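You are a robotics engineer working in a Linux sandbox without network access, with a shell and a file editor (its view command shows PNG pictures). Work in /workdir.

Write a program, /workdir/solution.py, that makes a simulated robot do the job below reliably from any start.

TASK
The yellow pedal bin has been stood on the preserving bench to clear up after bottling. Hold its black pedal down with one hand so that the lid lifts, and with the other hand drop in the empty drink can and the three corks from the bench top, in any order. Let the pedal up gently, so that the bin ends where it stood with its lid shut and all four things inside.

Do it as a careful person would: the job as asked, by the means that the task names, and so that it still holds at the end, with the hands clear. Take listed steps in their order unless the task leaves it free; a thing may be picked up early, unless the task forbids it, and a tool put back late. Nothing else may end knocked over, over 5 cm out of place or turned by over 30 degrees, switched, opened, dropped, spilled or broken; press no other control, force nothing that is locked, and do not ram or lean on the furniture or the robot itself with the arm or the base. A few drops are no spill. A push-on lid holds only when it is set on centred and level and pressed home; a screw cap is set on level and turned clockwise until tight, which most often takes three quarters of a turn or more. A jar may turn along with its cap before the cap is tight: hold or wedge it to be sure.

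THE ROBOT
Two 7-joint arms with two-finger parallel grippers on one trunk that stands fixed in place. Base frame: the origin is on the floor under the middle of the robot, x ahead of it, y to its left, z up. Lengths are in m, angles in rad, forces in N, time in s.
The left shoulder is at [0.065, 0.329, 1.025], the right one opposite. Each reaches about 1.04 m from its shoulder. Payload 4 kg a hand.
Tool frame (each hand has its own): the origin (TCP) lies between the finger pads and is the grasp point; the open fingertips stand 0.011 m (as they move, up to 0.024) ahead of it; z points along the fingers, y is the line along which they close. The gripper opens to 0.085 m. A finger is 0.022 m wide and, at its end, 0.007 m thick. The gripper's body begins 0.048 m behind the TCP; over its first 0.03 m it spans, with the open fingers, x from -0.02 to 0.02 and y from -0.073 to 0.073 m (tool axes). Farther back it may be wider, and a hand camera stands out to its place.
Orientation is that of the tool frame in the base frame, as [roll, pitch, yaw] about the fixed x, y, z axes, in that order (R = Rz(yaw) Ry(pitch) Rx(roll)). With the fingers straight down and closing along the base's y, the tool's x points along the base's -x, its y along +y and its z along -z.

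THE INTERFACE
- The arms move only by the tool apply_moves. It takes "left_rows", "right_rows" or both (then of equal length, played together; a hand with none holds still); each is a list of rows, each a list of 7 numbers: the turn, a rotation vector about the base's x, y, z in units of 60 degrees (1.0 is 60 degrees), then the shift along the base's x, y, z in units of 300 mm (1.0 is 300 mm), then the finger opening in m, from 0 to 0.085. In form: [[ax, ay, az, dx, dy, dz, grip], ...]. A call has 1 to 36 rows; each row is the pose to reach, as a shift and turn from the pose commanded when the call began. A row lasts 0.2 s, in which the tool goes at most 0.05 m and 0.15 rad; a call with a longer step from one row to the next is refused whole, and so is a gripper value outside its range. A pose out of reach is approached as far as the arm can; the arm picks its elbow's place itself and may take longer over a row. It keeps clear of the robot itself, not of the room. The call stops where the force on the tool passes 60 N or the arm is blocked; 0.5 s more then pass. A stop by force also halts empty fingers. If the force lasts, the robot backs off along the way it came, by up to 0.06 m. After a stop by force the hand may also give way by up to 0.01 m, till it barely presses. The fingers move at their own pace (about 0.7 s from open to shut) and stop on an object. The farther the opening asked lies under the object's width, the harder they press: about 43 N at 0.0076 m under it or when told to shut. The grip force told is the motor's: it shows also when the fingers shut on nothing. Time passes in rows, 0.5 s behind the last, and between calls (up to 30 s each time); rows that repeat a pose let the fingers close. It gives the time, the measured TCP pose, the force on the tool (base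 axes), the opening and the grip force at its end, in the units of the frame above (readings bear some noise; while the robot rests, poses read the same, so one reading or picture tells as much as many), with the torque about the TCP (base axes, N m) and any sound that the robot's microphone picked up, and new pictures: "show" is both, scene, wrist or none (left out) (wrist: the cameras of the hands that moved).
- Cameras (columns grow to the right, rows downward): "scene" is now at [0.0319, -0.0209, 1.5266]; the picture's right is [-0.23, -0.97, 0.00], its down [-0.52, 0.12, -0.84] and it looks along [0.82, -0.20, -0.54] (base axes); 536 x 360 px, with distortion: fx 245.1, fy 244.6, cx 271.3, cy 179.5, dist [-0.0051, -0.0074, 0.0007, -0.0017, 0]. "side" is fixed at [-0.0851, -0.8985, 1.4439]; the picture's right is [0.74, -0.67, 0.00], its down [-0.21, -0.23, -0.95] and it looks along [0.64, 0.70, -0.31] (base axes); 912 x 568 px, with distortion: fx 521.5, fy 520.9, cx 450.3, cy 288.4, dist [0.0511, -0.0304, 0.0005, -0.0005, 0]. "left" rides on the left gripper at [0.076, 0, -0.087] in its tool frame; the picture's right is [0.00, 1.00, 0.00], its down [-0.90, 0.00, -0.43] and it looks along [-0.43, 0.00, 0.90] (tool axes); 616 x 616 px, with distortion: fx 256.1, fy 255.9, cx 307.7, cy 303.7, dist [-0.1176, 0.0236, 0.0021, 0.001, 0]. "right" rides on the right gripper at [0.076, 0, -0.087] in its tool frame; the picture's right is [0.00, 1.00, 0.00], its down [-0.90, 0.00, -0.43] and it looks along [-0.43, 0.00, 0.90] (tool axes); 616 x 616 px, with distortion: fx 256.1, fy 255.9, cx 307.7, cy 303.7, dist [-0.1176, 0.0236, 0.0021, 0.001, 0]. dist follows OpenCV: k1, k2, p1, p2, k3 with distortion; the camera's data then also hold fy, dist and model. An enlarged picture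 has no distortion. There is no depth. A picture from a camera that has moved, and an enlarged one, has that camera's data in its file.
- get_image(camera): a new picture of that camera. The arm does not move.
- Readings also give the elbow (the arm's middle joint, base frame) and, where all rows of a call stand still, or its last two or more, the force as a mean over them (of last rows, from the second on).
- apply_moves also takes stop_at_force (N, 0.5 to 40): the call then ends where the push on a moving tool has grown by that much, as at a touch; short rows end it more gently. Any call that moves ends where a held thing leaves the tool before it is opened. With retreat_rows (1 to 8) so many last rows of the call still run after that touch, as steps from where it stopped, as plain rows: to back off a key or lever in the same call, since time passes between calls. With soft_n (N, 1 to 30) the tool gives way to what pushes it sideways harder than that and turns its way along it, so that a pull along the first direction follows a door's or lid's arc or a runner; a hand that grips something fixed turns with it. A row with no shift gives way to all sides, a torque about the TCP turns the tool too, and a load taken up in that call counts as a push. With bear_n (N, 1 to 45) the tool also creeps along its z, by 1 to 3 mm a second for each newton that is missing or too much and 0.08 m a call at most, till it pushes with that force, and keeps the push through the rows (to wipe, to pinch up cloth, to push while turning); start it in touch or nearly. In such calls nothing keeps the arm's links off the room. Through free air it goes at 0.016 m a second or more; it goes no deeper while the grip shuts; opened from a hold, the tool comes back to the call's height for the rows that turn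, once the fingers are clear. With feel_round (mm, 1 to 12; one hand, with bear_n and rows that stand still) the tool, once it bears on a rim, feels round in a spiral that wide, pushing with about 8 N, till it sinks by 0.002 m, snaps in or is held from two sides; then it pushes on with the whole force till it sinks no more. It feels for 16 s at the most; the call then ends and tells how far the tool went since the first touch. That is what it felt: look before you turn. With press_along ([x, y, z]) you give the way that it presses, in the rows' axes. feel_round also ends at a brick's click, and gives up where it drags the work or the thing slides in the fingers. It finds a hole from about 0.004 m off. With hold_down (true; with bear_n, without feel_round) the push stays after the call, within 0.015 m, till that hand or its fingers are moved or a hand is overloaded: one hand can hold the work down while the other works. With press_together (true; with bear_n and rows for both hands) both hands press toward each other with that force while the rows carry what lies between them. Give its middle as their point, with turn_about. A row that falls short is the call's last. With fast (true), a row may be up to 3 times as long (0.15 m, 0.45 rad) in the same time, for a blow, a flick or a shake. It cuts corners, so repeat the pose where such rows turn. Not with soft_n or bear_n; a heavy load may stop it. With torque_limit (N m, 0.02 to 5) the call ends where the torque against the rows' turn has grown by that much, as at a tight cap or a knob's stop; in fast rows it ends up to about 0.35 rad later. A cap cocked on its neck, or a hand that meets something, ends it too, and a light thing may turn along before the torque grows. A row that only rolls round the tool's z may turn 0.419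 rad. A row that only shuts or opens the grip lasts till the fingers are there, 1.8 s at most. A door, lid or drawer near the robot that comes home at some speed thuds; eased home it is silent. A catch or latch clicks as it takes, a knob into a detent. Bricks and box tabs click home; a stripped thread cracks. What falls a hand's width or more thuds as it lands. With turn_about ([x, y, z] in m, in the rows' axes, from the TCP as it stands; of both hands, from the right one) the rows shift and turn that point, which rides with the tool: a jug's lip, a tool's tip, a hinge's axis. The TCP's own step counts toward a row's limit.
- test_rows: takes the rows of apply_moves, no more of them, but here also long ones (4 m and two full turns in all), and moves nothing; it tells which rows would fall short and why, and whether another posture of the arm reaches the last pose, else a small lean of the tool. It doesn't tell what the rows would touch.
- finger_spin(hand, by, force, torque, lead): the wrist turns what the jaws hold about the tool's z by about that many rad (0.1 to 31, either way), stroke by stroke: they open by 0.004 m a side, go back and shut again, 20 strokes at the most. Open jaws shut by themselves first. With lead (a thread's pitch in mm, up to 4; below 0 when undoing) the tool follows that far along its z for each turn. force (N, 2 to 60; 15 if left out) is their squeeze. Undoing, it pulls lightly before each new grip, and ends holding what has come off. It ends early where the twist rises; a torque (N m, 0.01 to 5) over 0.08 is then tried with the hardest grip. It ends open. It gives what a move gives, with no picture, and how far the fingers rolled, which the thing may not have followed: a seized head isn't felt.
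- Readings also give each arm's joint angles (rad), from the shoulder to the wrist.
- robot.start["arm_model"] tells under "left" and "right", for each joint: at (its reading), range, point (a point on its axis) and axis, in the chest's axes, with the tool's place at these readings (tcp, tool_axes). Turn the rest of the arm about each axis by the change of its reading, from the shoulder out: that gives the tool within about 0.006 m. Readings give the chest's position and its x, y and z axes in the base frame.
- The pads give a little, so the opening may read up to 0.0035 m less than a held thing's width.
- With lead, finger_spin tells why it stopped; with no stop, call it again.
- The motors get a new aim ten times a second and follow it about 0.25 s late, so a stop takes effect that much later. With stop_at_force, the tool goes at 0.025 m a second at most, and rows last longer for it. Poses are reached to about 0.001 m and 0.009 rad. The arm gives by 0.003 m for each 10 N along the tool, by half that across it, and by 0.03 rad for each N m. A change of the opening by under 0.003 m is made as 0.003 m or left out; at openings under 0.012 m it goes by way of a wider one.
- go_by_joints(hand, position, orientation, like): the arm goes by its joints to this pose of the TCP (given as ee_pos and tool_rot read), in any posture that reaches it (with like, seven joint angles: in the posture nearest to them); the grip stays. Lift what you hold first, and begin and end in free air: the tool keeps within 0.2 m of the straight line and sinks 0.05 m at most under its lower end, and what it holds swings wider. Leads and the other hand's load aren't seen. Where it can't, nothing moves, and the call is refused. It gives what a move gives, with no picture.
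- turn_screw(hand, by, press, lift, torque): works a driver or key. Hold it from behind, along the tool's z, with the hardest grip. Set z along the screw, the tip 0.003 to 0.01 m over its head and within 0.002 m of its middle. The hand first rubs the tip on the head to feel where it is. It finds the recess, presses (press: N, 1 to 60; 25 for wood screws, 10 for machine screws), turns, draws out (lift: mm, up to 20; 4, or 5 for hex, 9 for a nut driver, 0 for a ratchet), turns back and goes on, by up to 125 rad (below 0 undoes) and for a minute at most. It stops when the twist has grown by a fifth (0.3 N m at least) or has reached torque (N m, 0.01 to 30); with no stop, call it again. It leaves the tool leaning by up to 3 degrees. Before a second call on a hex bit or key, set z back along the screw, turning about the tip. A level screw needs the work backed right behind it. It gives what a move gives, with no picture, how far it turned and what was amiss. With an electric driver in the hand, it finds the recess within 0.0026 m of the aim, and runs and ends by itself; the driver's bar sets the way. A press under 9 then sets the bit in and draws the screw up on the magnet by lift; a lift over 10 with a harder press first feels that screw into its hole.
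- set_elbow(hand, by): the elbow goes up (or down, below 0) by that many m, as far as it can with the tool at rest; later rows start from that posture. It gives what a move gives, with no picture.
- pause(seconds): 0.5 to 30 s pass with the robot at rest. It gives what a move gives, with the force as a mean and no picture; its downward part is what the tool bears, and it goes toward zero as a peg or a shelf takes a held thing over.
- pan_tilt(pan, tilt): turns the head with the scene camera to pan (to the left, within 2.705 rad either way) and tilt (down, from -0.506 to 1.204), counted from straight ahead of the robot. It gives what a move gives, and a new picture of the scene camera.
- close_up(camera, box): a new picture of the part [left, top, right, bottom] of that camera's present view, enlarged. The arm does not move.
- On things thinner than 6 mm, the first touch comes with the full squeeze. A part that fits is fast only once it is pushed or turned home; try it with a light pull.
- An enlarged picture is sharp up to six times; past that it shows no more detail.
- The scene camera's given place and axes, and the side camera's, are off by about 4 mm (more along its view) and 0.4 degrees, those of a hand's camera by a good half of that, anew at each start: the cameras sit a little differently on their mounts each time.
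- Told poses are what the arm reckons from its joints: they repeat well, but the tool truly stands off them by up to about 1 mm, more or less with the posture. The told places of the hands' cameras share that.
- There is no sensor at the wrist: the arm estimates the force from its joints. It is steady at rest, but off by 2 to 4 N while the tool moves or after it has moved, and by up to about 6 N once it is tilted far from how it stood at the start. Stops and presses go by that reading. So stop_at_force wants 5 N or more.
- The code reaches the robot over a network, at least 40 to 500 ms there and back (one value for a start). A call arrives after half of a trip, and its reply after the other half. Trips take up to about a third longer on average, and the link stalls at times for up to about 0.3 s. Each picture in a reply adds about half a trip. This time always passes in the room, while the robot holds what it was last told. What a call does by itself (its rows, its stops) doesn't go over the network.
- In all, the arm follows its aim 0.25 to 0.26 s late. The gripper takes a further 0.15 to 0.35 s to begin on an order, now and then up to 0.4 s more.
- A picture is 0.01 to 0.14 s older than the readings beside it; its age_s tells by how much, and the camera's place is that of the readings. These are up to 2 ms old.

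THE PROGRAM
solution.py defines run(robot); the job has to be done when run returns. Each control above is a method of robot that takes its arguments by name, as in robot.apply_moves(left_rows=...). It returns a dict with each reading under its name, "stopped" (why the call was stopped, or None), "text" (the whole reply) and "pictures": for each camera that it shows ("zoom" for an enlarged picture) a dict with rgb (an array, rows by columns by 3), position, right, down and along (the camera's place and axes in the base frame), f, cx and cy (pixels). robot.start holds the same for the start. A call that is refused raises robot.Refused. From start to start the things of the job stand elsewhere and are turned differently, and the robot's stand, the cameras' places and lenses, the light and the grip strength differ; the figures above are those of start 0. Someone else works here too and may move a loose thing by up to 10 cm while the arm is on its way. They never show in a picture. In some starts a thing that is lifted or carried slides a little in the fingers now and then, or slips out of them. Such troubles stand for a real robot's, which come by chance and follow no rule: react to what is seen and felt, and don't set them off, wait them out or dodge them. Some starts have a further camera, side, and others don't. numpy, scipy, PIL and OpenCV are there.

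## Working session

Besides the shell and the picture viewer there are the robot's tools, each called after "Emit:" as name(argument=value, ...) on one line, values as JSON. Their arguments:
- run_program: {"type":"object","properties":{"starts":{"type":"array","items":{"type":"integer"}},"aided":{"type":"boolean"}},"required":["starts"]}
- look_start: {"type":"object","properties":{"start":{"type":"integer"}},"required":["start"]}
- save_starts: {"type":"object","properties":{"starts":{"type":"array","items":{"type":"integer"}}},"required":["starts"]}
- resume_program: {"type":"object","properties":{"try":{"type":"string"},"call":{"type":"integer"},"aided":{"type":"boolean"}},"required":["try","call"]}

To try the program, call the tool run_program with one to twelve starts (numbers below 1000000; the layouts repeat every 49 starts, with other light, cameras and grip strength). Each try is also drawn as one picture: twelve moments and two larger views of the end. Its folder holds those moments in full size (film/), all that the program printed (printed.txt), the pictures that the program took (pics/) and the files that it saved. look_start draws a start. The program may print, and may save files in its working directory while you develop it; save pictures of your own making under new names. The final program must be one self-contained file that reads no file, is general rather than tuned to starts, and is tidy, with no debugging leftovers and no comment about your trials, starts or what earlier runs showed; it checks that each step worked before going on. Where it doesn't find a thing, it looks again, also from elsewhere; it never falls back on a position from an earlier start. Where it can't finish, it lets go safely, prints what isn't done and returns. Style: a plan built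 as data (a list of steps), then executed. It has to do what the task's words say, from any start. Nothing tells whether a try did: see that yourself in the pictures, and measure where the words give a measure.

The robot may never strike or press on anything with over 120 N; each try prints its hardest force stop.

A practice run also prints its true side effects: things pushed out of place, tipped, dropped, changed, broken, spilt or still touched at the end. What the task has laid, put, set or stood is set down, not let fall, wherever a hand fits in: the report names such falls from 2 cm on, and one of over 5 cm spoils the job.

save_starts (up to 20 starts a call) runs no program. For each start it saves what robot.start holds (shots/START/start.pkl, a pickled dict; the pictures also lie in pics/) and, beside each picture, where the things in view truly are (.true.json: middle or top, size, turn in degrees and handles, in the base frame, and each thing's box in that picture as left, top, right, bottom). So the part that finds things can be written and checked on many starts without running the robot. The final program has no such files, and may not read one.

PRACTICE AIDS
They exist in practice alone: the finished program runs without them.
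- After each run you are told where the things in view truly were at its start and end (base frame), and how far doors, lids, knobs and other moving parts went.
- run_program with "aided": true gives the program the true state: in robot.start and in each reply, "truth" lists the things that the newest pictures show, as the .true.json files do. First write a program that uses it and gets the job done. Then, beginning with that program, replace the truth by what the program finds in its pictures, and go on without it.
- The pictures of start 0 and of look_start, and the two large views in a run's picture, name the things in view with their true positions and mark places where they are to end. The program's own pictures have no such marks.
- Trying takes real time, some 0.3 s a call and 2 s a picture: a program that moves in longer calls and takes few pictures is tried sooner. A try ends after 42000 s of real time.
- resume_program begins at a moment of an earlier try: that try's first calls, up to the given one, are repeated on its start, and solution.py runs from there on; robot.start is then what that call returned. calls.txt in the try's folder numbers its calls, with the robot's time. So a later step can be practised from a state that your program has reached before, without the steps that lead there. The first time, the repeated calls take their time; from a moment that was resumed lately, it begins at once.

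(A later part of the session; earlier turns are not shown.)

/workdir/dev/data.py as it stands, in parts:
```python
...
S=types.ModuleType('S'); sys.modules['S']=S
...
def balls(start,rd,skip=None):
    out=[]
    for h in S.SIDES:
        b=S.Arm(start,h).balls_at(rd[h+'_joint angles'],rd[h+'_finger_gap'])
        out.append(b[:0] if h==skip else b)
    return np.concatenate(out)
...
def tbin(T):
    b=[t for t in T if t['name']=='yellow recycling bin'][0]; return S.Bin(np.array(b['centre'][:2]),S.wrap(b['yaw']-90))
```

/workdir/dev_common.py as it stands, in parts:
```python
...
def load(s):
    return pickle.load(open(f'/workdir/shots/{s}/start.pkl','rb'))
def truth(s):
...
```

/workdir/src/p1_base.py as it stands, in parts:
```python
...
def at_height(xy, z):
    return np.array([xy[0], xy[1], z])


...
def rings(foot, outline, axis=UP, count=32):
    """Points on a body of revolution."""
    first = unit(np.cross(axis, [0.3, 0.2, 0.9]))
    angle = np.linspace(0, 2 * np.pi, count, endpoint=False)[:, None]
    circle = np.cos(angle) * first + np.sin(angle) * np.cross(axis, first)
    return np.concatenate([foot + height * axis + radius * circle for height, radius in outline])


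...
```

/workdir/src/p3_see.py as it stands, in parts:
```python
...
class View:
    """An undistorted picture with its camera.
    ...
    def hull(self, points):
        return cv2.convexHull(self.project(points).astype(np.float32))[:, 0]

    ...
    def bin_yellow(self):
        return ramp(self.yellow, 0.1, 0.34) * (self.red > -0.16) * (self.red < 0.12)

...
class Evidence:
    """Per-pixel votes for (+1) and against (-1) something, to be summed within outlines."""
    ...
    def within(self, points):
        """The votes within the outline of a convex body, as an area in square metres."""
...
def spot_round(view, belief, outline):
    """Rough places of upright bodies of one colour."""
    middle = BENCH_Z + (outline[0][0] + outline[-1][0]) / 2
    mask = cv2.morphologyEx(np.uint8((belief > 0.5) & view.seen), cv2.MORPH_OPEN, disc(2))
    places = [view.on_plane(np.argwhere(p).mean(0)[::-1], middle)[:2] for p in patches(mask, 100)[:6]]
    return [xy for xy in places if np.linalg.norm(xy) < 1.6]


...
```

```bash
cd /workdir; ls; ls src dev runs; cat src/p1_base.py
```

```text
dev
dev_common.py
pics
runs
shots
solution.py
src
start0
starts.txt
view
dev:
cam.py
collect.py
data.py
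explib.py
kin.py
meas.py
t_col.py
t_start.py

runs:
004_start0
005_start0
006_start19
007_start9
008_start9
009_start1
009_start22
010_start0
010_start10
010_start11
010_start12
010_start2
010_start3
010_start4
010_start5
010_start6
010_start7
010_start8
010_start9

src:
p1_base.py
p2_arm.py
p3_see.py
"""Hold the pedal of the yellow bin down and drop in the drink can and the three corks.

The head camera surveys the bench. A plan is then built as a list of steps and executed:
things that the dropping hand cannot get at are passed over to its side, the bin is turned
on the spot if its pedal cannot be reached, one hand holds the pedal while the other drops
the things in, the pedal is eased up, and the bin is turned back.

A pose is [x, y, z, heading, pitch, roll] in m and degrees: the fingers point along the
heading, pitched down, and at roll 0 the hand camera is on top.
"""
import itertools
from dataclasses import dataclass, field, replace

import cv2
import numpy as np
from scipy.ndimage import map_coordinates
from scipy.optimize import least_squares, minimize
from scipy.spatial.transform import Rotation

SIDES = ("left", "right")
OTHER = {"left": "right", "right": "left"}
OUTWARD = {"left": 1.0, "right": -1.0}
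UP = np.array([0.0, 0.0, 1.0])

BENCH_Z = 0.86
SHELF_Z, SHELF_DEPTH = 1.48, 0.23
WANTED = {"can": 1, "cork": 3}
SIZES = {"can": (0.033, 0.115), "cork": (0.012, 0.042)}  # radius, length

# Round things are outlined as (height over the bench, radius).
BIN_YELLOW = ((0.024, 0.119), (0.345, 0.119), (0.354, 0.124), (0.366, 0.114), (0.378, 0.075), (0.383, 0.01))
CROCK_POT = ((0.125, 0.06), (0.17, 0.083), (0.25, 0.083), (0.32, 0.053))
BIN_RADIUS, BIN_MOUTH, BIN_RIM_Z, BIN_TOP_Z = 0.125, 0.11, 1.208, 1.245

# The bin's black parts: span toward the pedal, half width, span in z.
BIN_PARTS = {"pedal": ((0.124, 0.173), 0.044, (0.894, 0.904)),
             "tab": ((0.122, 0.142), 0.038, (1.208, 1.214)),
             "hinge": ((-0.132, -0.12), 0.033, (1.178, 1.222))}
PEDAL_SPOT, PEDAL_Z, PEDAL_TRAVEL = 0.152, 0.904, 0.028
LID_OPEN = 68.0


class Trouble(Exception):
    """A step did not work out."""


# ---------------------------------------------------------------- geometry

def unit(v):
    return v / np.maximum(np.linalg.norm(v, axis=-1, keepdims=True), 1e-9)


def dot(a, b):
    return (a * b).sum(-1)


def wrap(degrees):
    return (degrees + 180.0) % 360.0 - 180.0


def level(degrees):
    """The horizontal unit vector with this heading."""
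    a = np.radians(degrees)
    return np.stack([np.cos(a), np.sin(a), np.zeros_like(a)], -1)


def heading_of(v):
    return np.degrees(np.arctan2(v[..., 1], v[..., 0]))


def at_height(xy, z):
    return np.array([xy[0], xy[1], z])


def apart(a, b):
    """Horizontal distance."""
    return np.linalg.norm(a[..., :2] - b[..., :2], axis=-1)


def grid(*axes):
    return np.array(list(itertools.product(*axes)), float)


def frames(poses):
    """Tool axes, as matrix columns, of poses or of their last three numbers."""
    poses = np.asarray(poses, float)
    ahead = level(poses[..., -3])
    pitch, roll = np.radians(poses[..., -2, None]), np.radians(poses[..., -1, None])
    z = ahead * np.cos(pitch) - UP * np.sin(pitch)
    top = ahead * np.sin(pitch) + UP * np.cos(pitch)
    x = top * np.cos(roll) + np.cross(z, top) * np.sin(roll)
    return np.stack([x, np.cross(z, x), z], -1)


def aimed(points, angles, lead=(0.0, 0.0, 0.0)):
    """Poses with these angles that put the tool point `lead` at `points`."""
    places = points - frames(angles) @ np.asarray(lead, float)
    return np.concatenate([places, np.broadcast_to(angles, places.shape)], -1)


def shifted(poses, by):
    moved = np.array(poses, float)
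    moved[..., :3] += by
    return moved


def backed(poses, distance):
    return shifted(poses, -distance * frames(poses)[..., 2])


def between(a, b, count):
    """`count` poses from a to b, on an axis before the last."""
    share = np.linspace(0.0, 1.0, count)[:, None]
    return a[..., None, :] * (1 - share) + b[..., None, :] * share


def rings(foot, outline, axis=UP, count=32):
    """Points on a body of revolution."""
    first = unit(np.cross(axis, [0.3, 0.2, 0.9]))
    angle = np.linspace(0, 2 * np.pi, count, endpoint=False)[:, None]
    circle = np.cos(angle) * first + np.sin(angle) * np.cross(axis, first)
    return np.concatenate([foot + height * axis + radius * circle for height, radius in outline])


# ---------------------------------------------------------------- the room

@dataclass
class Cylinder:
    centre: np.ndarray
    radius: float
    half: float
    axis: np.ndarray = field(default_factory=UP.copy)

    def distance(self, points):
        offset = points - self.centre
        along = offset @ self.axis
        out = np.sqrt(np.maximum(dot(offset, offset) - along ** 2, 0)) - self.radius
        over = np.abs(along) - self.half
        return np.minimum(np.maximum(out, over), 0) + np.hypot(np.maximum(out, 0), np.maximum(over, 0))

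    def corners(self):
        return rings(self.centre, ((-self.half, self.radius), (self.half, self.radius)), self.axis)


def post(xy, radius, top, bottom=BENCH_Z):
    return Cylinder(at_height(xy, (top + bottom) / 2), radius, (top - bottom) / 2)


class Box:
    """An upright box with spans along a heading, to the left of it and in z."""

    def __init__(self, origin, heading, *spans):
        self.axes = np.array([level(heading), level(heading + 90.0), UP])
        spans = np.array(spans, float)
        self.centre = at_height(origin, 0.0) + spans.mean(1) @ self.axes
        self.half = np.ptp(spans, axis=1) / 2

    def distance(self, points):
        out = np.abs((points - self.centre) @ self.axes.T) - self.half
        return np.minimum(out.max(-1), 0) + np.linalg.norm(np.maximum(out, 0), axis=-1)

    def corners(self):
        return self.centre + (grid((-1, 1), (-1, 1), (-1, 1)) * self.half) @ self.axes


@dataclass
class Bench:
    heading: float  # toward the wall
    front: float
    wall: float
    end: float      # its right end, counted to the left

    def local(self, points):
        return points @ level(self.heading), points @ level(self.heading + 90.0)

    def point(self, depth, along):
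        depth, along = np.asarray(depth)[..., None], np.asarray(along)[..., None]
        return depth * level(self.heading) + along * level(self.heading + 90.0) + BENCH_Z * UP

    def inset(self, points):
        """How far points lie inside the edges of the top."""
        depth, along = self.local(points)
        return np.minimum(np.minimum(depth - self.front, self.wall - depth), along - self.end)

    def solids(self):
        """The bench, the wall, the shelf with its brackets, and the cabinet past the end."""
        spans = [((self.front - 0.02, 3), (-3, 3), (0, BENCH_Z)),
                 ((self.wall, 3), (-3, 3), (0, 3)),
                 ((self.wall - SHELF_DEPTH, 3), (-3, 3), (SHELF_Z, 3)),
                 ((self.front - 0.08, 3), (-3, self.end - 0.03), (0, 3)),
                 ((self.front - 0.14, 3), (-3, self.end - 0.07), (0, 3))]
        return [Box((0, 0), self.heading, *s) for s in spans]


@dataclass
class Bin:
    xy: np.ndarray
    yaw: float = 0.0  # where its pedal points
    is_open: bool = False

    def part(self, name):
        out, half, heights = BIN_PARTS[name]
        return Box(self.xy, self.yaw, out, (-half, half), heights)

    def pedal_spot(self):
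        return at_height(self.xy, PEDAL_Z) + PEDAL_SPOT * level(self.yaw)

    def body(self):
        return post(self.xy, BIN_RADIUS, BIN_RIM_Z if self.is_open else BIN_TOP_Z)

    def raised_lid(self):
        ahead, angle = level(self.yaw), np.radians(LID_OPEN)
        along = ahead * np.cos(angle) + UP * np.sin(angle)
        normal = UP * np.cos(angle) - ahead * np.sin(angle)
        hinge = at_height(self.xy, BIN_RIM_Z) - BIN_RADIUS * ahead
        return [Cylinder(hinge + BIN_RADIUS * along + 0.015 * normal, BIN_RADIUS + 0.003, 0.022, normal),
                Cylinder(hinge + 0.245 * along + 0.004 * normal, 0.04, 0.008, normal)]

    def solids(self):
        lid = self.raised_lid() if self.is_open else [self.part("tab")]
        return [self.body(), self.part("pedal"), self.part("hinge")] + lid


@dataclass(eq=False)
class Thing:
    kind: str
    xy: np.ndarray
    lying: float = None  # the heading of its axis, if it does not stand

    def solid(self):
        radius, length = SIZES[self.kind]
        if self.lying is None:
            return post(self.xy, radius, BENCH_Z + length)
        return Cylinder(at_height(self.xy, BENCH_Z + radius), radius, length / 2, level(self.lying))

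    def balls(self):
        """Spheres (x, y, z, radius) that fill it."""
        solid = self.solid()
        steps = np.linspace(-1, 1, 3)[:, None] * (solid.half - 0.6 * solid.radius)
        return np.c_[solid.centre + steps * solid.axis, np.full(3, 1.15 * solid.radius)]


@dataclass
class Room:
    bin: Bin = None
    bench: Bench = None
    fixtures: list = field(default_factory=list)  # solids of the tall things by the wall
    clutter: list = field(default_factory=list)   # solids of other things on the bench
    things: list = field(default_factory=list)    # the can and the corks

    def surroundings(self, without=()):
        """All solids but the bin's."""
        furniture = self.bench.solids() if self.bench else []
        loose = [thing.solid() for thing in self.things if thing not in without]
        return furniture + self.fixtures + self.clutter + loose

    def solids(self, without=()):
        return self.surroundings(without) + self.bin.solids()


def gap_to(solids, balls):
    """The least gap between each set of spheres [..., n, 4] and the solids."""
    least = np.full(balls.shape[:-2], 1.0)
    points, radii = balls[..., :3].astype(np.float32), balls[..., 3]
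    for solid in solids:
        least = np.minimum(least, (solid.distance(points) - radii).min(-1))
    return least
```

```bash
cd /workdir; cat src/p2_arm.py; cat src/p3_see.py
```

```text
# ---------------------------------------------------------------- the arms

FULL_OPEN = 0.085


def finger_reach(opening):
    """How far the fingertips stand ahead of the TCP."""
    return np.sqrt(0.0575 ** 2 - (opening / 2 - 0.0057) ** 2) - 0.033


def finger_balls(opening):
    """Spheres in the tool frame that fill the two finger pads."""
    y, tip = opening / 2 + 0.0035, finger_reach(opening)
    return grid((-0.005, 0.005), (-y, y), (tip - 0.006, tip - 0.022), (0.007,))


def hand_balls(opening):
    """Spheres in the tool frame that fill the hand behind the pads, with its cameras."""
    w, tip, share = opening / 2, finger_reach(opening), opening / FULL_OPEN
    joint = np.array([w + 0.024, tip - 0.051])
    knuckle = np.array([0.055 + 0.007 * share, -0.064 - 0.023 * share])
    paired = [(0, w + 0.011, tip - 0.036, 0.014), (0, *joint, 0.015), (0, *(joint + knuckle) / 2, 0.017),
              (0, *knuckle, 0.019), (0, w / 2 + 0.011, -0.056, 0.02), (0, 0.026, -0.078, 0.026),
              (0.06, 0.026, -0.16, 0.028)]
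    single = [(0, 0, -0.105, 0.043), (0, 0, -0.14, 0.046), (0, 0, -0.185, 0.049), (0, 0, -0.23, 0.052),
              (0.081, 0, -0.098, 0.031), (0.055, 0, -0.125, 0.024)]
    return np.concatenate([paired, np.array(paired) * [1, -1, 1, 1], single])


def gripper_balls(opening):
    return np.concatenate([finger_balls(opening), hand_balls(opening)])


def placed(balls, places, axes):
    """Spheres of the tool frame in the base frame."""
    centres = places[..., None, :] + balls[:, :3] @ np.swapaxes(axes, -1, -2)
    return np.concatenate([centres, np.broadcast_to(balls[:, 3:], centres.shape[:-1] + (1,))], -1)


def link_balls(shoulder, elbow, wrist):
    """Spheres that fill the upper arm, the forearm and the wrist joint."""
    stations = [(shoulder, elbow, share, 0.065) for share in (0.25, 0.5, 0.75)]
    stations += [(elbow, wrist, *s) for s in ((0, 0.08), (0.25, 0.065), (0.5, 0.055), (0.75, 0.062), (1, 0.072))]
    centres = np.stack([a + share * (b - a) for a, b, share, _ in stations], -2)
    radii = np.array([[s[3]] for s in stations])
    return np.concatenate([centres, np.broadcast_to(radii, centres.shape[:-1] + (1,))], -1)


class Arm:
    """The kinematics of one arm, which is worked with its elbow up."""

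    def __init__(self, start, side):
        model, chest = start["arm_model"][side], np.array(start["chest position"])
        self.zero = np.array(model["at"])
        self.points = np.array(model["point"]) + chest
        self.joint_axes = unit(np.array(model["axis"]))
        self.tcp = np.array(model["tcp"]) + chest
        self.tool_axes = np.array(model["tool_axes"]).T
        self.shoulder = at_height(self.points[0], self.points[1, 2])
        self.upper, self.fore, self.tool = np.linalg.norm(
            np.diff([*self.points[[1, 3, 5]], self.tcp], axis=0), axis=1)

    def forward(self, joints):
        """The TCP, the tool's axes and the joints' places at these joint angles."""
        turn, shift, places = np.eye(3), np.zeros(3), []
        turns = Rotation.from_rotvec(self.joint_axes * (joints - self.zero)[:, None]).as_matrix()
        for point, own in zip(self.points, turns):
            places.append(turn @ point + shift)
            shift, turn = turn @ (point - own @ point) + shift, turn @ own
        return turn @ self.tcp + shift, turn @ self.tool_axes, places

    def posture(self, pose):
        """Joint angles for a pose, with the elbow up and the joints near their middles."""
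        axes = frames(pose)

        def misfit(joints):
            tcp, tool, _ = self.forward(joints)
            return np.r_[tcp - pose[:3], 0.3 * Rotation.from_matrix(tool @ axes.T).as_rotvec(), 0.1 * joints[2]]

        swing = np.radians(heading_of(pose[:3] - self.tool * axes[:, 2] - self.shoulder))
        return least_squares(misfit, [swing * self.joint_axes[0, 2], 0.3, 0, 1.6, 0, 0.8, 0]).x

    def balls_at(self, joints, opening):
        tcp, axes, places = self.forward(np.asarray(joints))
        return np.concatenate([link_balls(self.shoulder, places[3], places[5]),
                               placed(gripper_balls(opening), tcp, axes)])

    def bearing(self, point):
        return float(heading_of(point[:2] - self.shoulder[:2]))

    def limb(self, poses):
        """The links' spheres at these poses, and how much reach and joint range is to spare."""
        axes = frames(poses)
        tool = axes[..., 2]
        wrist = poses[..., :3] - self.tool * tool
        span = np.linalg.norm(wrist - self.shoulder, axis=-1)
        line = unit(wrist - self.shoulder)
        side = unit(np.cross(UP, line))
        along = (self.upper ** 2 - self.fore ** 2 + span ** 2) / (2 * span)
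        rise = np.sqrt(np.maximum(self.upper ** 2 - along ** 2, 0))
        elbow = self.shoulder + along[..., None] * line + rise[..., None] * np.cross(line, side)
        forearm = unit(wrist - elbow)
        ahead, aside, under = dot(tool, forearm), dot(tool, side), dot(tool, np.cross(side, forearm))
        carried = side - (aside / np.maximum(1 + ahead, 0.1))[..., None] * (forearm + tool)
        twist = np.arctan2(dot(carried, axes[..., 0]), -dot(carried, axes[..., 1]))
        last_joint = twist - np.arctan2(aside, np.maximum(under, 0) + 0.05)
        spare = np.min([self.upper + self.fore - 0.012 - span, span - 0.28, apart(wrist, self.shoulder) - 0.14,
                        0.1 * (ahead + 0.33), 0.15 * (under + 0.15), 0.05 * (2.7 - np.abs(last_joint))], 0)
        return link_balls(self.shoulder, elbow, wrist), spare


# ---------------------------------------------------------------- pictures

def blur(image, sigma):
    return cv2.GaussianBlur(image, (0, 0), sigma)


def disc(radius):
    size = 2 * int(round(radius)) + 1
    return cv2.getStructuringElement(cv2.MORPH_ELLIPSE, (size, size))


def ramp(values, low, high):
    """0 at `low`, 1 at `high`."""
    return np.clip((values - low) / (high - low), 0, 1)


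def patches(mask, least):
    """The connected patches of a mask with at least so many pixels, largest first."""
    _, labels, stats, _ = cv2.connectedComponentsWithStats(mask.astype(np.uint8))
    order = 1 + np.argsort(-stats[1:, cv2.CC_STAT_AREA])
    return [labels == i for i in order if stats[i, cv2.CC_STAT_AREA] >= least]


def lens_of(picture):
    return np.array([[picture["f"], 0, picture["cx"]],
                     [0, picture.get("fy", picture["f"]), picture["cy"]], [0, 0, 1.0]])


def undistorted(picture):
    rgb = np.ascontiguousarray(picture["rgb"], np.uint8)
    return cv2.undistort(rgb, lens_of(picture), np.array(picture["dist"], float)) if "dist" in picture else rgb


class View:
    """An undistorted picture with its camera.

    `light`, `red` and `yellow` are log G, log R/G and log G/B, less those of the bench's wood,
    which takes out exposure and colour cast. `seen` is false where the robot is in the way.
    """

    def __init__(self, picture, robot_balls, on_hand=False):
        self.rgb, self.lens = undistorted(picture), lens_of(picture)
        self.origin = np.array(picture["position"], float)
        self.axes = Rotation.from_matrix([picture["right"], picture["down"], picture["along"]]).as_matrix()
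        self.on_hand = on_hand
        self.height, self.width = self.rgb.shape[:2]
        coarse = self.rays(self.pixels(4))
        self.seen = self.unblocked(coarse, robot_balls) & self.rgb.any(-1)
        if on_hand:
            self.seen[int(self.lens[1, 2] + 0.06 * self.lens[1, 1]):] = False
        r, g, b = np.moveaxis(np.log(self.rgb.astype(np.float32) + 4), -1, 0)
        tones = np.dstack([blur(g, 0.6), blur(r - g, 1.2), blur(g - b, 1.2)])
        wood = self.wood_tone(tones[::4, ::4][self.seen[::4, ::4] & (coarse[..., 2] < -0.25)])
        self.light, self.red, self.yellow = np.moveaxis(tones - wood, -1, 0)

    @staticmethod
    def wood_tone(tones):
        wood = np.array([4.8, 0.28, 0.49], np.float32)
        for spread in ((0.9, 0.16, 0.2), (0.6, 0.08, 0.12), (0.5, 0.05, 0.08)):
            like = tones[(np.abs(tones - wood) < spread).all(1)]
            if len(like) > 50:
                wood = np.median(like, 0)
        return wood

    def unblocked(self, rays, balls):
        blocked = np.zeros(rays.shape[:2], bool)
        for *centre, radius in balls:
            offset = centre - self.origin
            reach = np.linalg.norm(offset)
            if reach > radius + 0.02:
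                blocked |= rays @ offset > np.sqrt(reach ** 2 - (radius + 0.012) ** 2)
        return cv2.resize(np.uint8(~blocked), (self.width, self.height), interpolation=cv2.INTER_NEAREST) > 0

    def pixels(self, step=1):
        return np.dstack(np.meshgrid(np.arange(0, self.width, step), np.arange(0, self.height, step)))

    def rays(self, uv):
        flat = (uv - self.lens[:2, 2]) / np.diag(self.lens)[:2]
        return unit(np.concatenate([flat, np.ones_like(flat[..., :1])], -1) @ self.axes)

    def project(self, points):
        local = (points - self.origin) @ self.axes.T
        return local[..., :2] / np.maximum(local[..., 2:], 0.02) * np.diag(self.lens)[:2] + self.lens[:2, 2]

    def on_plane(self, uv, z):
        rays = self.rays(uv)
        return self.origin + rays * (z - self.origin[2]) / np.minimum(rays[..., 2:], -1e-3)

    def scale(self, point):
        """Pixels per metre at a point."""
        return self.lens[0, 0] / max((point - self.origin) @ self.axes[2], 0.05)

    def sample(self, image, points):
        """Values of an image at a two-dimensional array of points; 0 outside the picture."""
        uv = self.project(points).astype(np.float32)
        return cv2.remap(image.astype(np.float32), uv, None, cv2.INTER_LINEAR)

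    def hull(self, points):
        return cv2.convexHull(self.project(points).astype(np.float32))[:, 0]

    def covered(self, solids, margin=0.0):
        """The pixels that solids cover."""
        mask = np.zeros((self.height, self.width), np.uint8)
        for solid in solids:
            outline = np.int32(np.round(self.hull(solid.corners())))
            cv2.fillConvexPoly(mask, outline, 1)
            if margin:
                cv2.polylines(mask, [outline], True, 1, int(2 * margin * self.scale(solid.centre)) + 1)
        return mask > 0

    def bin_yellow(self):
        return ramp(self.yellow, 0.1, 0.34) * (self.red > -0.16) * (self.red < 0.12)

    def black(self):
        return ramp(self.light, -0.35, -0.75) * ramp(self.yellow, -0.03, -0.15) * (self.yellow > -0.75)

    def blue(self):
        return (self.yellow < -0.75) & (self.red < -0.35)

    def teal(self):
        return (self.red < -0.45) & (self.yellow < -0.1) & (self.yellow > -0.6) & (self.light > -0.8)

    def unlike_wood(self):
        return ramp(np.hypot(self.red / 0.09, self.yellow / 0.15), 0.6, 1.4)


class Evidence:
    """Per-pixel votes for (+1) and against (-1) something, to be summed within outlines."""

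    def __init__(self, view, belief, valid=True):
        self.view = view
        votes = (2 * belief.astype(np.float32) - 1) * (view.seen & valid)
        self.sums = np.pad(np.cumsum(votes, 1, np.float32), ((1, 1), (1, 0)))

    def within(self, points):
        """The votes within the outline of a convex body, as an area in square metres."""
        corners = self.view.hull(points).astype(float)
        scale = self.view.scale(points.mean(0))
        edges = np.roll(corners, -1, 0) - corners
        pieces = np.clip(np.abs(edges[:, 1]), 1, 400).astype(int)
        share = np.concatenate([(np.arange(n) + 0.5) / n for n in pieces])
        edge = np.repeat(np.arange(len(edges)), pieces)
        u, v = (corners[edge] + share[:, None] * edges[edge]).T
        sums = map_coordinates(self.sums, [v + 1, u + 0.5], order=1, mode="nearest")
        return float(sums @ (edges[edge, 1] / pieces[edge])) / scale ** 2


def best_fit(score, guess, steps):
    """The parameters near a guess with the highest score, and that score."""
    guess, steps = np.asarray(guess, float), np.asarray(steps, float)
    simplex = np.vstack([np.zeros(len(guess)), np.eye(len(guess))])
    found = minimize(lambda x: -score(guess + x * steps), simplex[0], method="Nelder-Mead",
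                     options={"initial_simplex": simplex, "xatol": 0.02, "fatol": 1.0})
    return guess + found.x * steps, -found.fun


def fit_round(evidence, outline, xy):
    """The place of an upright body of revolution, and the votes for it."""
    def score(place):
        points = rings(at_height(place, BENCH_Z), outline)
        return sum(e.within(points) * (2.0 if e.view.on_hand else 1.0) for e in evidence)

    return best_fit(score, xy, (0.02, 0.02))


def spot_round(view, belief, outline):
    """Rough places of upright bodies of one colour."""
    middle = BENCH_Z + (outline[0][0] + outline[-1][0]) / 2
    mask = cv2.morphologyEx(np.uint8((belief > 0.5) & view.seen), cv2.MORPH_OPEN, disc(2))
    places = [view.on_plane(np.argwhere(p).mean(0)[::-1], middle)[:2] for p in patches(mask, 100)[:6]]
    return [xy for xy in places if np.linalg.norm(xy) < 1.6]


def find_bin(views, guess=None):
    """The shut bin's place and the way its pedal points, or None."""
    evidence = [Evidence(view, view.bin_yellow()) for view in views]
    starts = [guess.xy] if guess else spot_round(views[0], views[0].bin_yellow(), BIN_YELLOW)
    xy, votes = max((fit_round(evidence, BIN_YELLOW, xy) for xy in starts), key=lambda f: f[1], default=(None, 0))
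    if votes < 0.02:
        return None
    yaws = np.arange(-180.0, 180.0, 2.0)
    scores = np.zeros(len(yaws))
    for view in views:
        black = view.black()
        near = Evidence(view, black)
        far = Evidence(view, black, ~view.covered([post(xy, BIN_RADIUS - 0.003, BIN_TOP_Z - 0.02)]))
        for i, yaw in enumerate(yaws):
            for name in BIN_PARTS:
                part = Bin(xy, yaw).part(name)
                facing = unit(part.centre[:2] - xy) @ (view.origin[:2] - xy) > BIN_RADIUS
                scores[i] += (near if facing else far).within(part.corners())
    top = np.maximum(scores - 0.85 * scores.max(), 0) * (np.abs(wrap(yaws - yaws[scores.argmax()])) < 20)
    return Bin(xy, float(heading_of(top @ level(yaws)))) if scores.max() > 0 else None


def mouth_shows(view, bin_):
    """Whether the bin's dark inside shows where the shut lid would be, or None if hidden."""
    mouth = Cylinder(at_height(bin_.xy, BIN_RIM_Z), 0.8 * BIN_MOUTH, 0.001)
    pixels = view.covered([mouth]) & view.seen
    return bool(view.bin_yellow()[pixels].mean() < 0.6) if pixels.sum() > 50 else None


def find_bench(view, bin_):
    """The bench's direction and edges, from the wood around the bin; or None."""
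    step = 0.005
    offsets = np.arange(-1.0, 1.0, step)
    wood = (view.unlike_wood() < 0.5) & view.seen

    def plan(image, heading):
        bench = Bench(heading, 0, 0, 0)
        depth, along = bench.local(at_height(bin_.xy, 0))
        depths, alongs = depth + offsets[60:300], along + offsets
        return view.sample(image, bench.point(depths[:, None], alongs[None, :])), depths, alongs

    def straightness(heading):
        return (np.diff(plan(wood, heading)[0].sum(1), axis=0).clip(None, 0) ** 2).sum()

    heading = max(heading_of(bin_.xy) + np.arange(-45.0, 45.0, 1.5), key=straightness)
    heading = float(max(heading + np.arange(-1.5, 1.6, 0.25), key=straightness))
    share, depths, alongs = plan(wood, heading)
    rows = share.sum(1)
    middle = int(np.argmin(np.abs(offsets[60:300])))
    back = middle + int(np.argmax(rows[middle:-4] - rows[middle + 4:])) + 2
    columns = share[back - 80:back - 10].mean(0) > 0.25
    if rows[back - 10] < 60 or not columns.any():
        return None
    light = plan(view.light, heading)[0]
    shown = (plan(view.seen, heading)[0] > 0.99) & columns
    falls = [np.mean((light[i + 2] - light[i] > 0.15)[shown[i] & shown[i + 2]].tolist() or [0])
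             for i in range(back - 85)]
    edges = np.nonzero(np.array(falls) > 0.5 * max(falls))[0]
    return Bench(heading, depths[edges[-1] + 1], depths[back], alongs[np.argmax(columns)])


def find_fixtures(view, bench):
    """Solids for the clay crock on its stand and for the blue can crusher."""
    solids, toward_robot = [], -level(bench.heading)[:2]
    clay = ramp(view.red, 0.06, 0.16) * (view.yellow > -0.25)
    evidence = [Evidence(view, clay, view.bin_yellow() < 0.5)]
    fits = [fit_round(evidence, CROCK_POT, xy) for xy in spot_round(view, clay, CROCK_POT)
            if bench.inset(at_height(xy, 0)) > 0]
    xy, votes = max(fits, key=lambda fit: fit[1], default=(None, 0))
    if votes > 0.008:
        solids += [post(xy, 0.108, BENCH_Z + 0.04), post(xy, 0.097, BENCH_Z + 0.13), post(xy, 0.085, BENCH_Z + 0.275),
                   post(xy, 0.068, BENCH_Z + 0.323),
                   post(xy + 0.105 * toward_robot, 0.032, BENCH_Z + 0.2, BENCH_Z + 0.12)]
    for patch in patches(cv2.morphologyEx(np.uint8(view.blue() & view.seen), cv2.MORPH_OPEN, disc(1)), 60):
        points = view.on_plane(np.argwhere(patch)[:, ::-1], BENCH_Z + 0.01)
        depth, along = bench.local(points[bench.inset(points) > 0.08])
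        if len(depth) / view.scale(points.mean(0)) ** 2 > 0.003:
            near, middle = np.percentile(depth, 1), np.percentile(along, (2, 98)).mean()
            origin = bench.point(near, middle)
            solids += [Box(origin, bench.heading, *spans) for spans in (
                ((0, 0.26), (-0.063, 0.063), (BENCH_Z, BENCH_Z + 0.025)),
                ((0.13, 0.26), (-0.035, 0.035), (BENCH_Z, BENCH_Z + 0.27)),
                ((0.19, 0.26), (-0.018, 0.018), (BENCH_Z, BENCH_Z + 0.47)))]
            break
    return solids
```

```bash
cd /workdir; cat dev/data.py; cat dev/t_start.py; cat dev_common.py; cat dev/collect.py
```

```text
import pickle,sys,glob,re,importlib.util,time
sys.path.insert(0,'/workdir')
import numpy as np, cv2
np.set_printoptions(precision=3,suppress=True,linewidth=200)
import types
S=types.ModuleType('S'); sys.modules['S']=S
exec(compile(''.join(open(f).read() for f in sorted(glob.glob('/workdir/src/p*.py'))),'all.py','exec'),S.__dict__)
from dev_common import load,truth
def balls(start,rd,skip=None):
    out=[]
    for h in S.SIDES:
        b=S.Arm(start,h).balls_at(rd[h+'_joint angles'],rd[h+'_finger_gap'])
        out.append(b[:0] if h==skip else b)
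    return np.concatenate(out)
def sets():
    for f in sorted(glob.glob('/workdir/runs/009_start22/saved.pkl')+glob.glob('/workdir/runs/010_*/saved.pkl'),key=lambda f:int(re.findall(r'start(\d+)',f)[0])):
        s=int(re.findall(r'start(\d+)',f)[0]); D=pickle.load(open(f,'rb'))
        yield s,D,{'arm_model':D['model'],'chest position':[0,0,1.025]}
def view(D,st,k):
    h=k[1:] if k[1:] in S.SIDES else None
    return S.View(D[k][0],balls(st,D[k][2],h),on_hand=bool(h))
def tbin(T):
    b=[t for t in T if t['name']=='yellow recycling bin'][0]; return S.Bin(np.array(b['centre'][:2]),S.wrap(b['yaw']-90))
from data import *
for s in range(52):
    d=load(s); T=truth(s); t0=time.time()
    v=S.View(d['pictures']['scene'],balls(d,d)); b=S.find_bin([v]); tb=tbin(T)
    if b is None: print(s,'NO BIN'); continue
    be=S.find_bench(v,b); fx=S.find_fixtures(v,be) if be else []
    let=[np.array(t['centre']) for t in T if t['name']=='lettuce']; off=let[0]-[.55,.6,0] if let else np.full(3,np.nan)
    print(s,(b.xy-tb.xy)*1000//1,round(S.wrap(b.yaw-tb.yaw)),'bench',be and (round(be.heading,1),np.array([be.front-off[0],be.wall-off[0],be.end-off[1]])),[(f.centre-off)[:2] for f in fx if (isinstance(f,S.Cylinder) and f.radius>.1) or (isinstance(f,S.Box) and f.half[2]<.02)],round(time.time()-t0,1))
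import pickle, json, glob, numpy as np
def load(s):
    return pickle.load(open(f'/workdir/shots/{s}/start.pkl','rb'))
def truth(s):
    out=[];seen=set()
    for f in sorted(glob.glob(f'/workdir/shots/{s}/pics/*.true.json')):
        for t in json.load(open(f))['things']:
            k=(t['name'],tuple(t['centre']))
            if k in seen: continue
            seen.add(k); out.append(t)
    return out
import numpy as np, pickle, cv2
from scipy.spatial.transform import Rotation as Rot
def unit(v): v=np.asarray(v,float); return v/np.linalg.norm(v)
def frame(heading,pitch,roll=0):
    """z along heading, pitched down; roll 0: camera on top"""
    h,p,r=np.radians([heading,pitch,roll])
    z=np.array([np.cos(h)*np.cos(p),np.sin(h)*np.cos(p),-np.sin(p)])
    x=np.array([np.cos(h)*np.sin(p),np.sin(h)*np.sin(p),np.cos(p)])
    y=np.cross(z,x)
    return np.column_stack([x,y,z])@Rot.from_rotvec([0,0,r]).as_matrix()
class X:
    def __init__(s,robot):
        s.r=robot; s.last=robot.start; s.grip={'left':.085,'right':.085}; s.saved={}
        s.cmd={h:s.pose(h) for h in ('left','right')}
    def pose(s,h): return np.array(s.last[h+'_ee_pos']),Rot.from_euler('xyz',s.last[h+'_tool_rot']).as_matrix()
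    def rows(s,h,p,R,g,n):
        p0,R0=s.cmd[h]; rv=Rot.from_matrix(R@R0.T).as_rotvec()
        return [list(map(float,[*(rv*k/n/(np.pi/3)),*((p-p0)*k/n/.3),g])) for k in range(1,n+1)]
    def move(s,goals,step=.04,n=None,hold=0,quiet=False,**kw):
        N=1; G={}
        for h,(p,R,g) in goals.items():
            p0,R0=s.cmd[h]; p=p0 if p is None else np.array(p,float); R=R0 if R is None else R; g=s.grip[h] if g is None else g
            G[h]=(p,R,g); N=max(N,int(np.ceil(np.linalg.norm(p-p0)/step)),int(np.ceil(Rot.from_matrix(R@R0.T).magnitude()/.13)))
        N=n or N
        a={}
        for h,(p,R,g) in G.items():
            rw=s.rows(h,p,R,g,N); a[h+'_rows']=rw+[rw[-1]]*hold; s.grip[h]=g
        s.last=s.r.apply_moves(**a,**kw)
        for h,(p,R,g) in G.items():
            q,Q=s.pose(h)
            s.cmd[h]=(p,R) if (s.last['stopped'] is None and np.linalg.norm(p-q)<.015) else (q,Q)
            if not quiet: print(h,'t',s.last['time'],'goal',p.round(4),'at',q,'F',s.last[h+'_wrist_force'],'gap',s.last[h+'_finger_gap'],s.last[h+'_grip_force'],'q',s.last[h+'_joint angles'],'elbow',s.last[h+'_elbow'],s.last['stopped'])
        return s.last
    def joints(s,h,p,R,like=None):
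        kw={} if like is None else {'like':list(map(float,like))}
        s.last=s.r.go_by_joints(hand=h,position=list(map(float,p)),orientation=list(map(float,Rot.from_matrix(R).as_euler('xyz'))),**kw)
        s.cmd[h]=s.pose(h); print('joints',h,s.last['time'],s.cmd[h][0],s.last[h+'_joint angles'],s.last[h+'_elbow'],s.last['stopped'])
    def pic(s,name,cam,box=None):
        r=s.r.get_image(camera=cam) if box is None else s.r.close_up(camera=cam,box=[int(b) for b in box])
        p=r['pictures'][cam if box is None else 'zoom']; s.saved[name]=(p,r.get('truth'),{k:v for k,v in r.items() if k not in('pictures','truth')})
        cv2.imwrite(name+'.png',p['rgb'][...,::-1]); return r
    def dump(s): pickle.dump(s.saved,open('saved.pkl','wb'))
def thing(r,name):
    T=r['truth']; T=T['things'] if isinstance(T,dict) else T
    return [t for t in T if t['name']==name]
from scipy.optimize import least_squares
class Kin:
    def __init__(s,start,side):
        m=start['arm_model'][side]; s.base=np.array(start['chest position'])
        s.at=np.array(m['at']); s.pt=np.array(m['point'])+s.base; s.ax=np.array(m['axis']); s.tcp=np.array(m['tcp'])+s.base; s.R=np.array(m['tool_axes']).T
        s.ax/=np.linalg.norm(s.ax,axis=1)[:,None]
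    def fk(s,q):
        R=np.eye(3); t=np.zeros(3); P=[]
        for p,r in zip(s.pt,Rot.from_rotvec(s.ax*(q-s.at)[:,None]).as_matrix()):
            P.append(R@p+t); t=R@(p-r@p)+t; R=R@r
        return R@s.tcp+t,R@s.R,np.array(P)
    def ik(s,p,R):
        w=p-.3095*R[:,2]-s.pt[1]; hd=np.arctan2(w[1],w[0])
        def res(q):
            a,A,_=s.fk(q); return np.r_[a-p,.3*Rot.from_matrix(A@R.T).as_rotvec(),.1*q[2]]
        return least_squares(res,[hd*s.ax[0,2],.3,0,1.6,0,.8,0]).x
def run(robot):
    x=X(robot); K={h:Kin(robot.start,h) for h in ('left','right')}
    import io,contextlib
    T=robot.start['truth']; b=np.array(thing(robot.start,'yellow recycling bin')[0]['centre']); az=np.degrees(np.arctan2(b[1],b[0]))
    def keep(name):
        p,t,_=x.saved[name]; x.saved[name]=(p,t,{k:v for k,v in x.last.items() if k not in('pictures','truth')})
    def pic(name,cam,box=None):
        r=robot.get_image(camera=cam) if box is None else robot.close_up(camera=cam,box=box)
        x.saved[name]=(r['pictures'][cam if box is None else 'zoom'],r.get('truth'),{k:v for k,v in x.last.items() if k not in('pictures','truth')})
    with contextlib.redirect_stdout(io.StringIO()) as log:
        for h,s in (('left',1),('right',-1)):
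            hd=az+s*50; p=np.array([.06+.26*np.cos(np.radians(hd)),s*.33+.26*np.sin(np.radians(hd)),1.14]); R=frame(hd,90,0)
            x.joints(h,p,R,K[h].ik(p,R))
        r=robot.pan_tilt(pan=float(np.radians(az)),tilt=.62); x.last=r
        x.saved['over']=(r['pictures']['scene'],r['truth'],{k:v for k,v in r.items() if k not in('pictures','truth')}); x.saved['model']=robot.start['arm_model']; x.saved['start_truth']=T
        for j,v in enumerate((50,160)):
            for i,u in enumerate((0,178,356)):
                if j==0 and i==2: continue
                pic(f't{j}{i}','scene',[u+(60 if j==0 else 0),v,u+180+(60 if j==0 else 0),v+120])
        g={}
        for h,s in (('left',1),('right',-1)):
            sh=np.array([.06,s*.33]); d=b[:2]-sh; hd=np.degrees(np.arctan2(d[1],d[0])); dist=np.linalg.norm(d)
            if dist<.7: continue
            p=np.array([*(sh+unit(d)*.45+[0,s*.05]),1.25]); g[h]=(p,frame(hd-s*5,25,0),.085)
        x.move(g)
        for h in g: pic('b'+h,h)
        corks=[np.array(t['centre']) for t in thing(r,'cork')]; can=[np.array(t['centre']) for t in thing(r,'empty lemonade can')]
        for h,s,c in (('left',1,max(corks,key=lambda c:c[1]-c[0]*.5)),('right',-1,can[0])):
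            d=c[:2]-[.06,s*.33]; hd=np.degrees(np.arctan2(d[1],d[0]))*.5
            R=frame(hd,70,0); p=c-R[:,2]*.17
            if np.linalg.norm(p[:2]-b[:2])<.28 or p[0]>.62 or p[1]<-.53: p[:2]=np.array([.06,s*.33])+unit(d)*.36; p[1]=max(p[1],-.5)
            if np.linalg.norm(p[:2]-b[:2])<.26: continue
            x.move({h:(p,R,.085)}); pic('g'+h,h)
    open('log.txt','w').write(log.getvalue())
    x.dump()
```

View /workdir/start0/pics/000_scene.png

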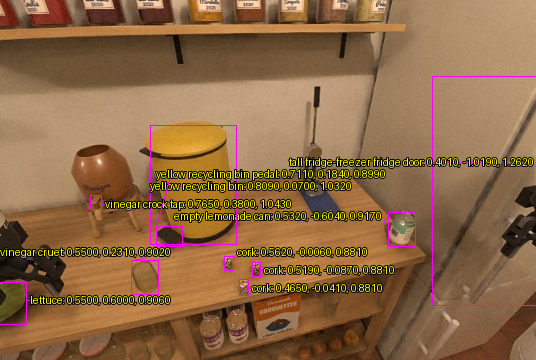

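View /workdir/start0/pics/000_side.png

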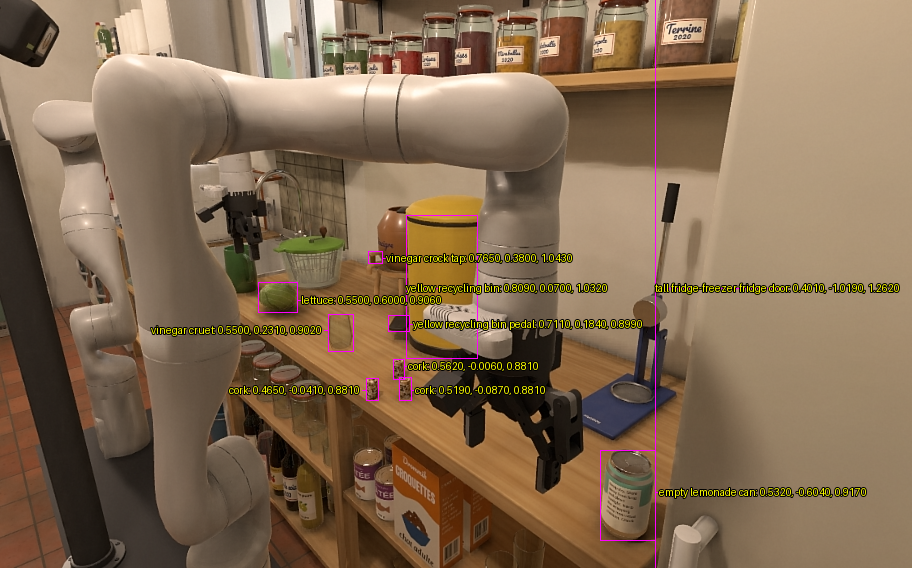

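```bash
cd /workdir/dev; cat > t_dbg.py <<'E'
from data import *
ims=[]
for s in range(12):
    d=load(s); T=truth(s)
    v=S.View(d['pictures']['scene'],balls(d,d)); tb=tbin(T)
    by=v.bin_yellow()
    ev=S.Evidence(v,by)
    print(s,tb.xy,ev.within(S.rings(S.at_height(tb.xy,.86),S.BIN_YELLOW)),S.spot_round(v,by,S.BIN_YELLOW))
    o=v.rgb.copy(); o[~v.seen]//=2
    m=np.dstack([by*255]*3).astype(np.uint8)
    cv2.polylines(m,[np.int32(v.hull(S.rings(S.at_height(tb.xy,.86),S.BIN_YELLOW)))],True,(255,0,0))
    ims.append(np.hstack([o,m]))
M=np.vstack([np.hstack(ims[i:i+2]) for i in range(0,12,2)])
cv2.imwrite('../view/a.png',cv2.resize(M,None,fx=.8,fy=.8,interpolation=cv2.INTER_AREA)[...,::-1])
E
python3 t_dbg.py
```

```text
0 [0.809 0.07 ] 0.08021441683914891 [array([0.804, 0.077])]
1 [0.536 0.41 ] 0.01801241418018828 [array([0.437, 0.407])]
2 [ 0.818 -0.108] 0.0707472093305655 [array([ 0.821, -0.104]), array([0.218, 0.163])]
3 [0.867 0.107] 0.07158406452480723 [array([0.855, 0.115])]
4 [0.86  0.155] 0.07153146319891296 [array([0.853, 0.151]), array([0.212, 0.209])]
5 [ 0.81 -0.15] 0.07408520902087369 [array([ 0.834, -0.156])]
6 [0.728 0.175] 0.06904167555926978 [array([0.724, 0.173]), array([0.241, 0.209])]
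7 [0.895 0.048] 0.07644754099591075 [array([0.879, 0.05 ])]
8 [0.894 0.005] 0.07804393817748437 [array([0.888, 0.011])]
9 [0.859 0.041] 0.06798762729604707 [array([0.84 , 0.045]), array([0.217, 0.19 ])]
10 [ 0.817 -0.094] 0.0713129246779671 [array([ 0.827, -0.094]), array([0.244, 0.201])]
11 [0.912 0.075] 0.07400856757983436 [array([0.893, 0.081])]
```

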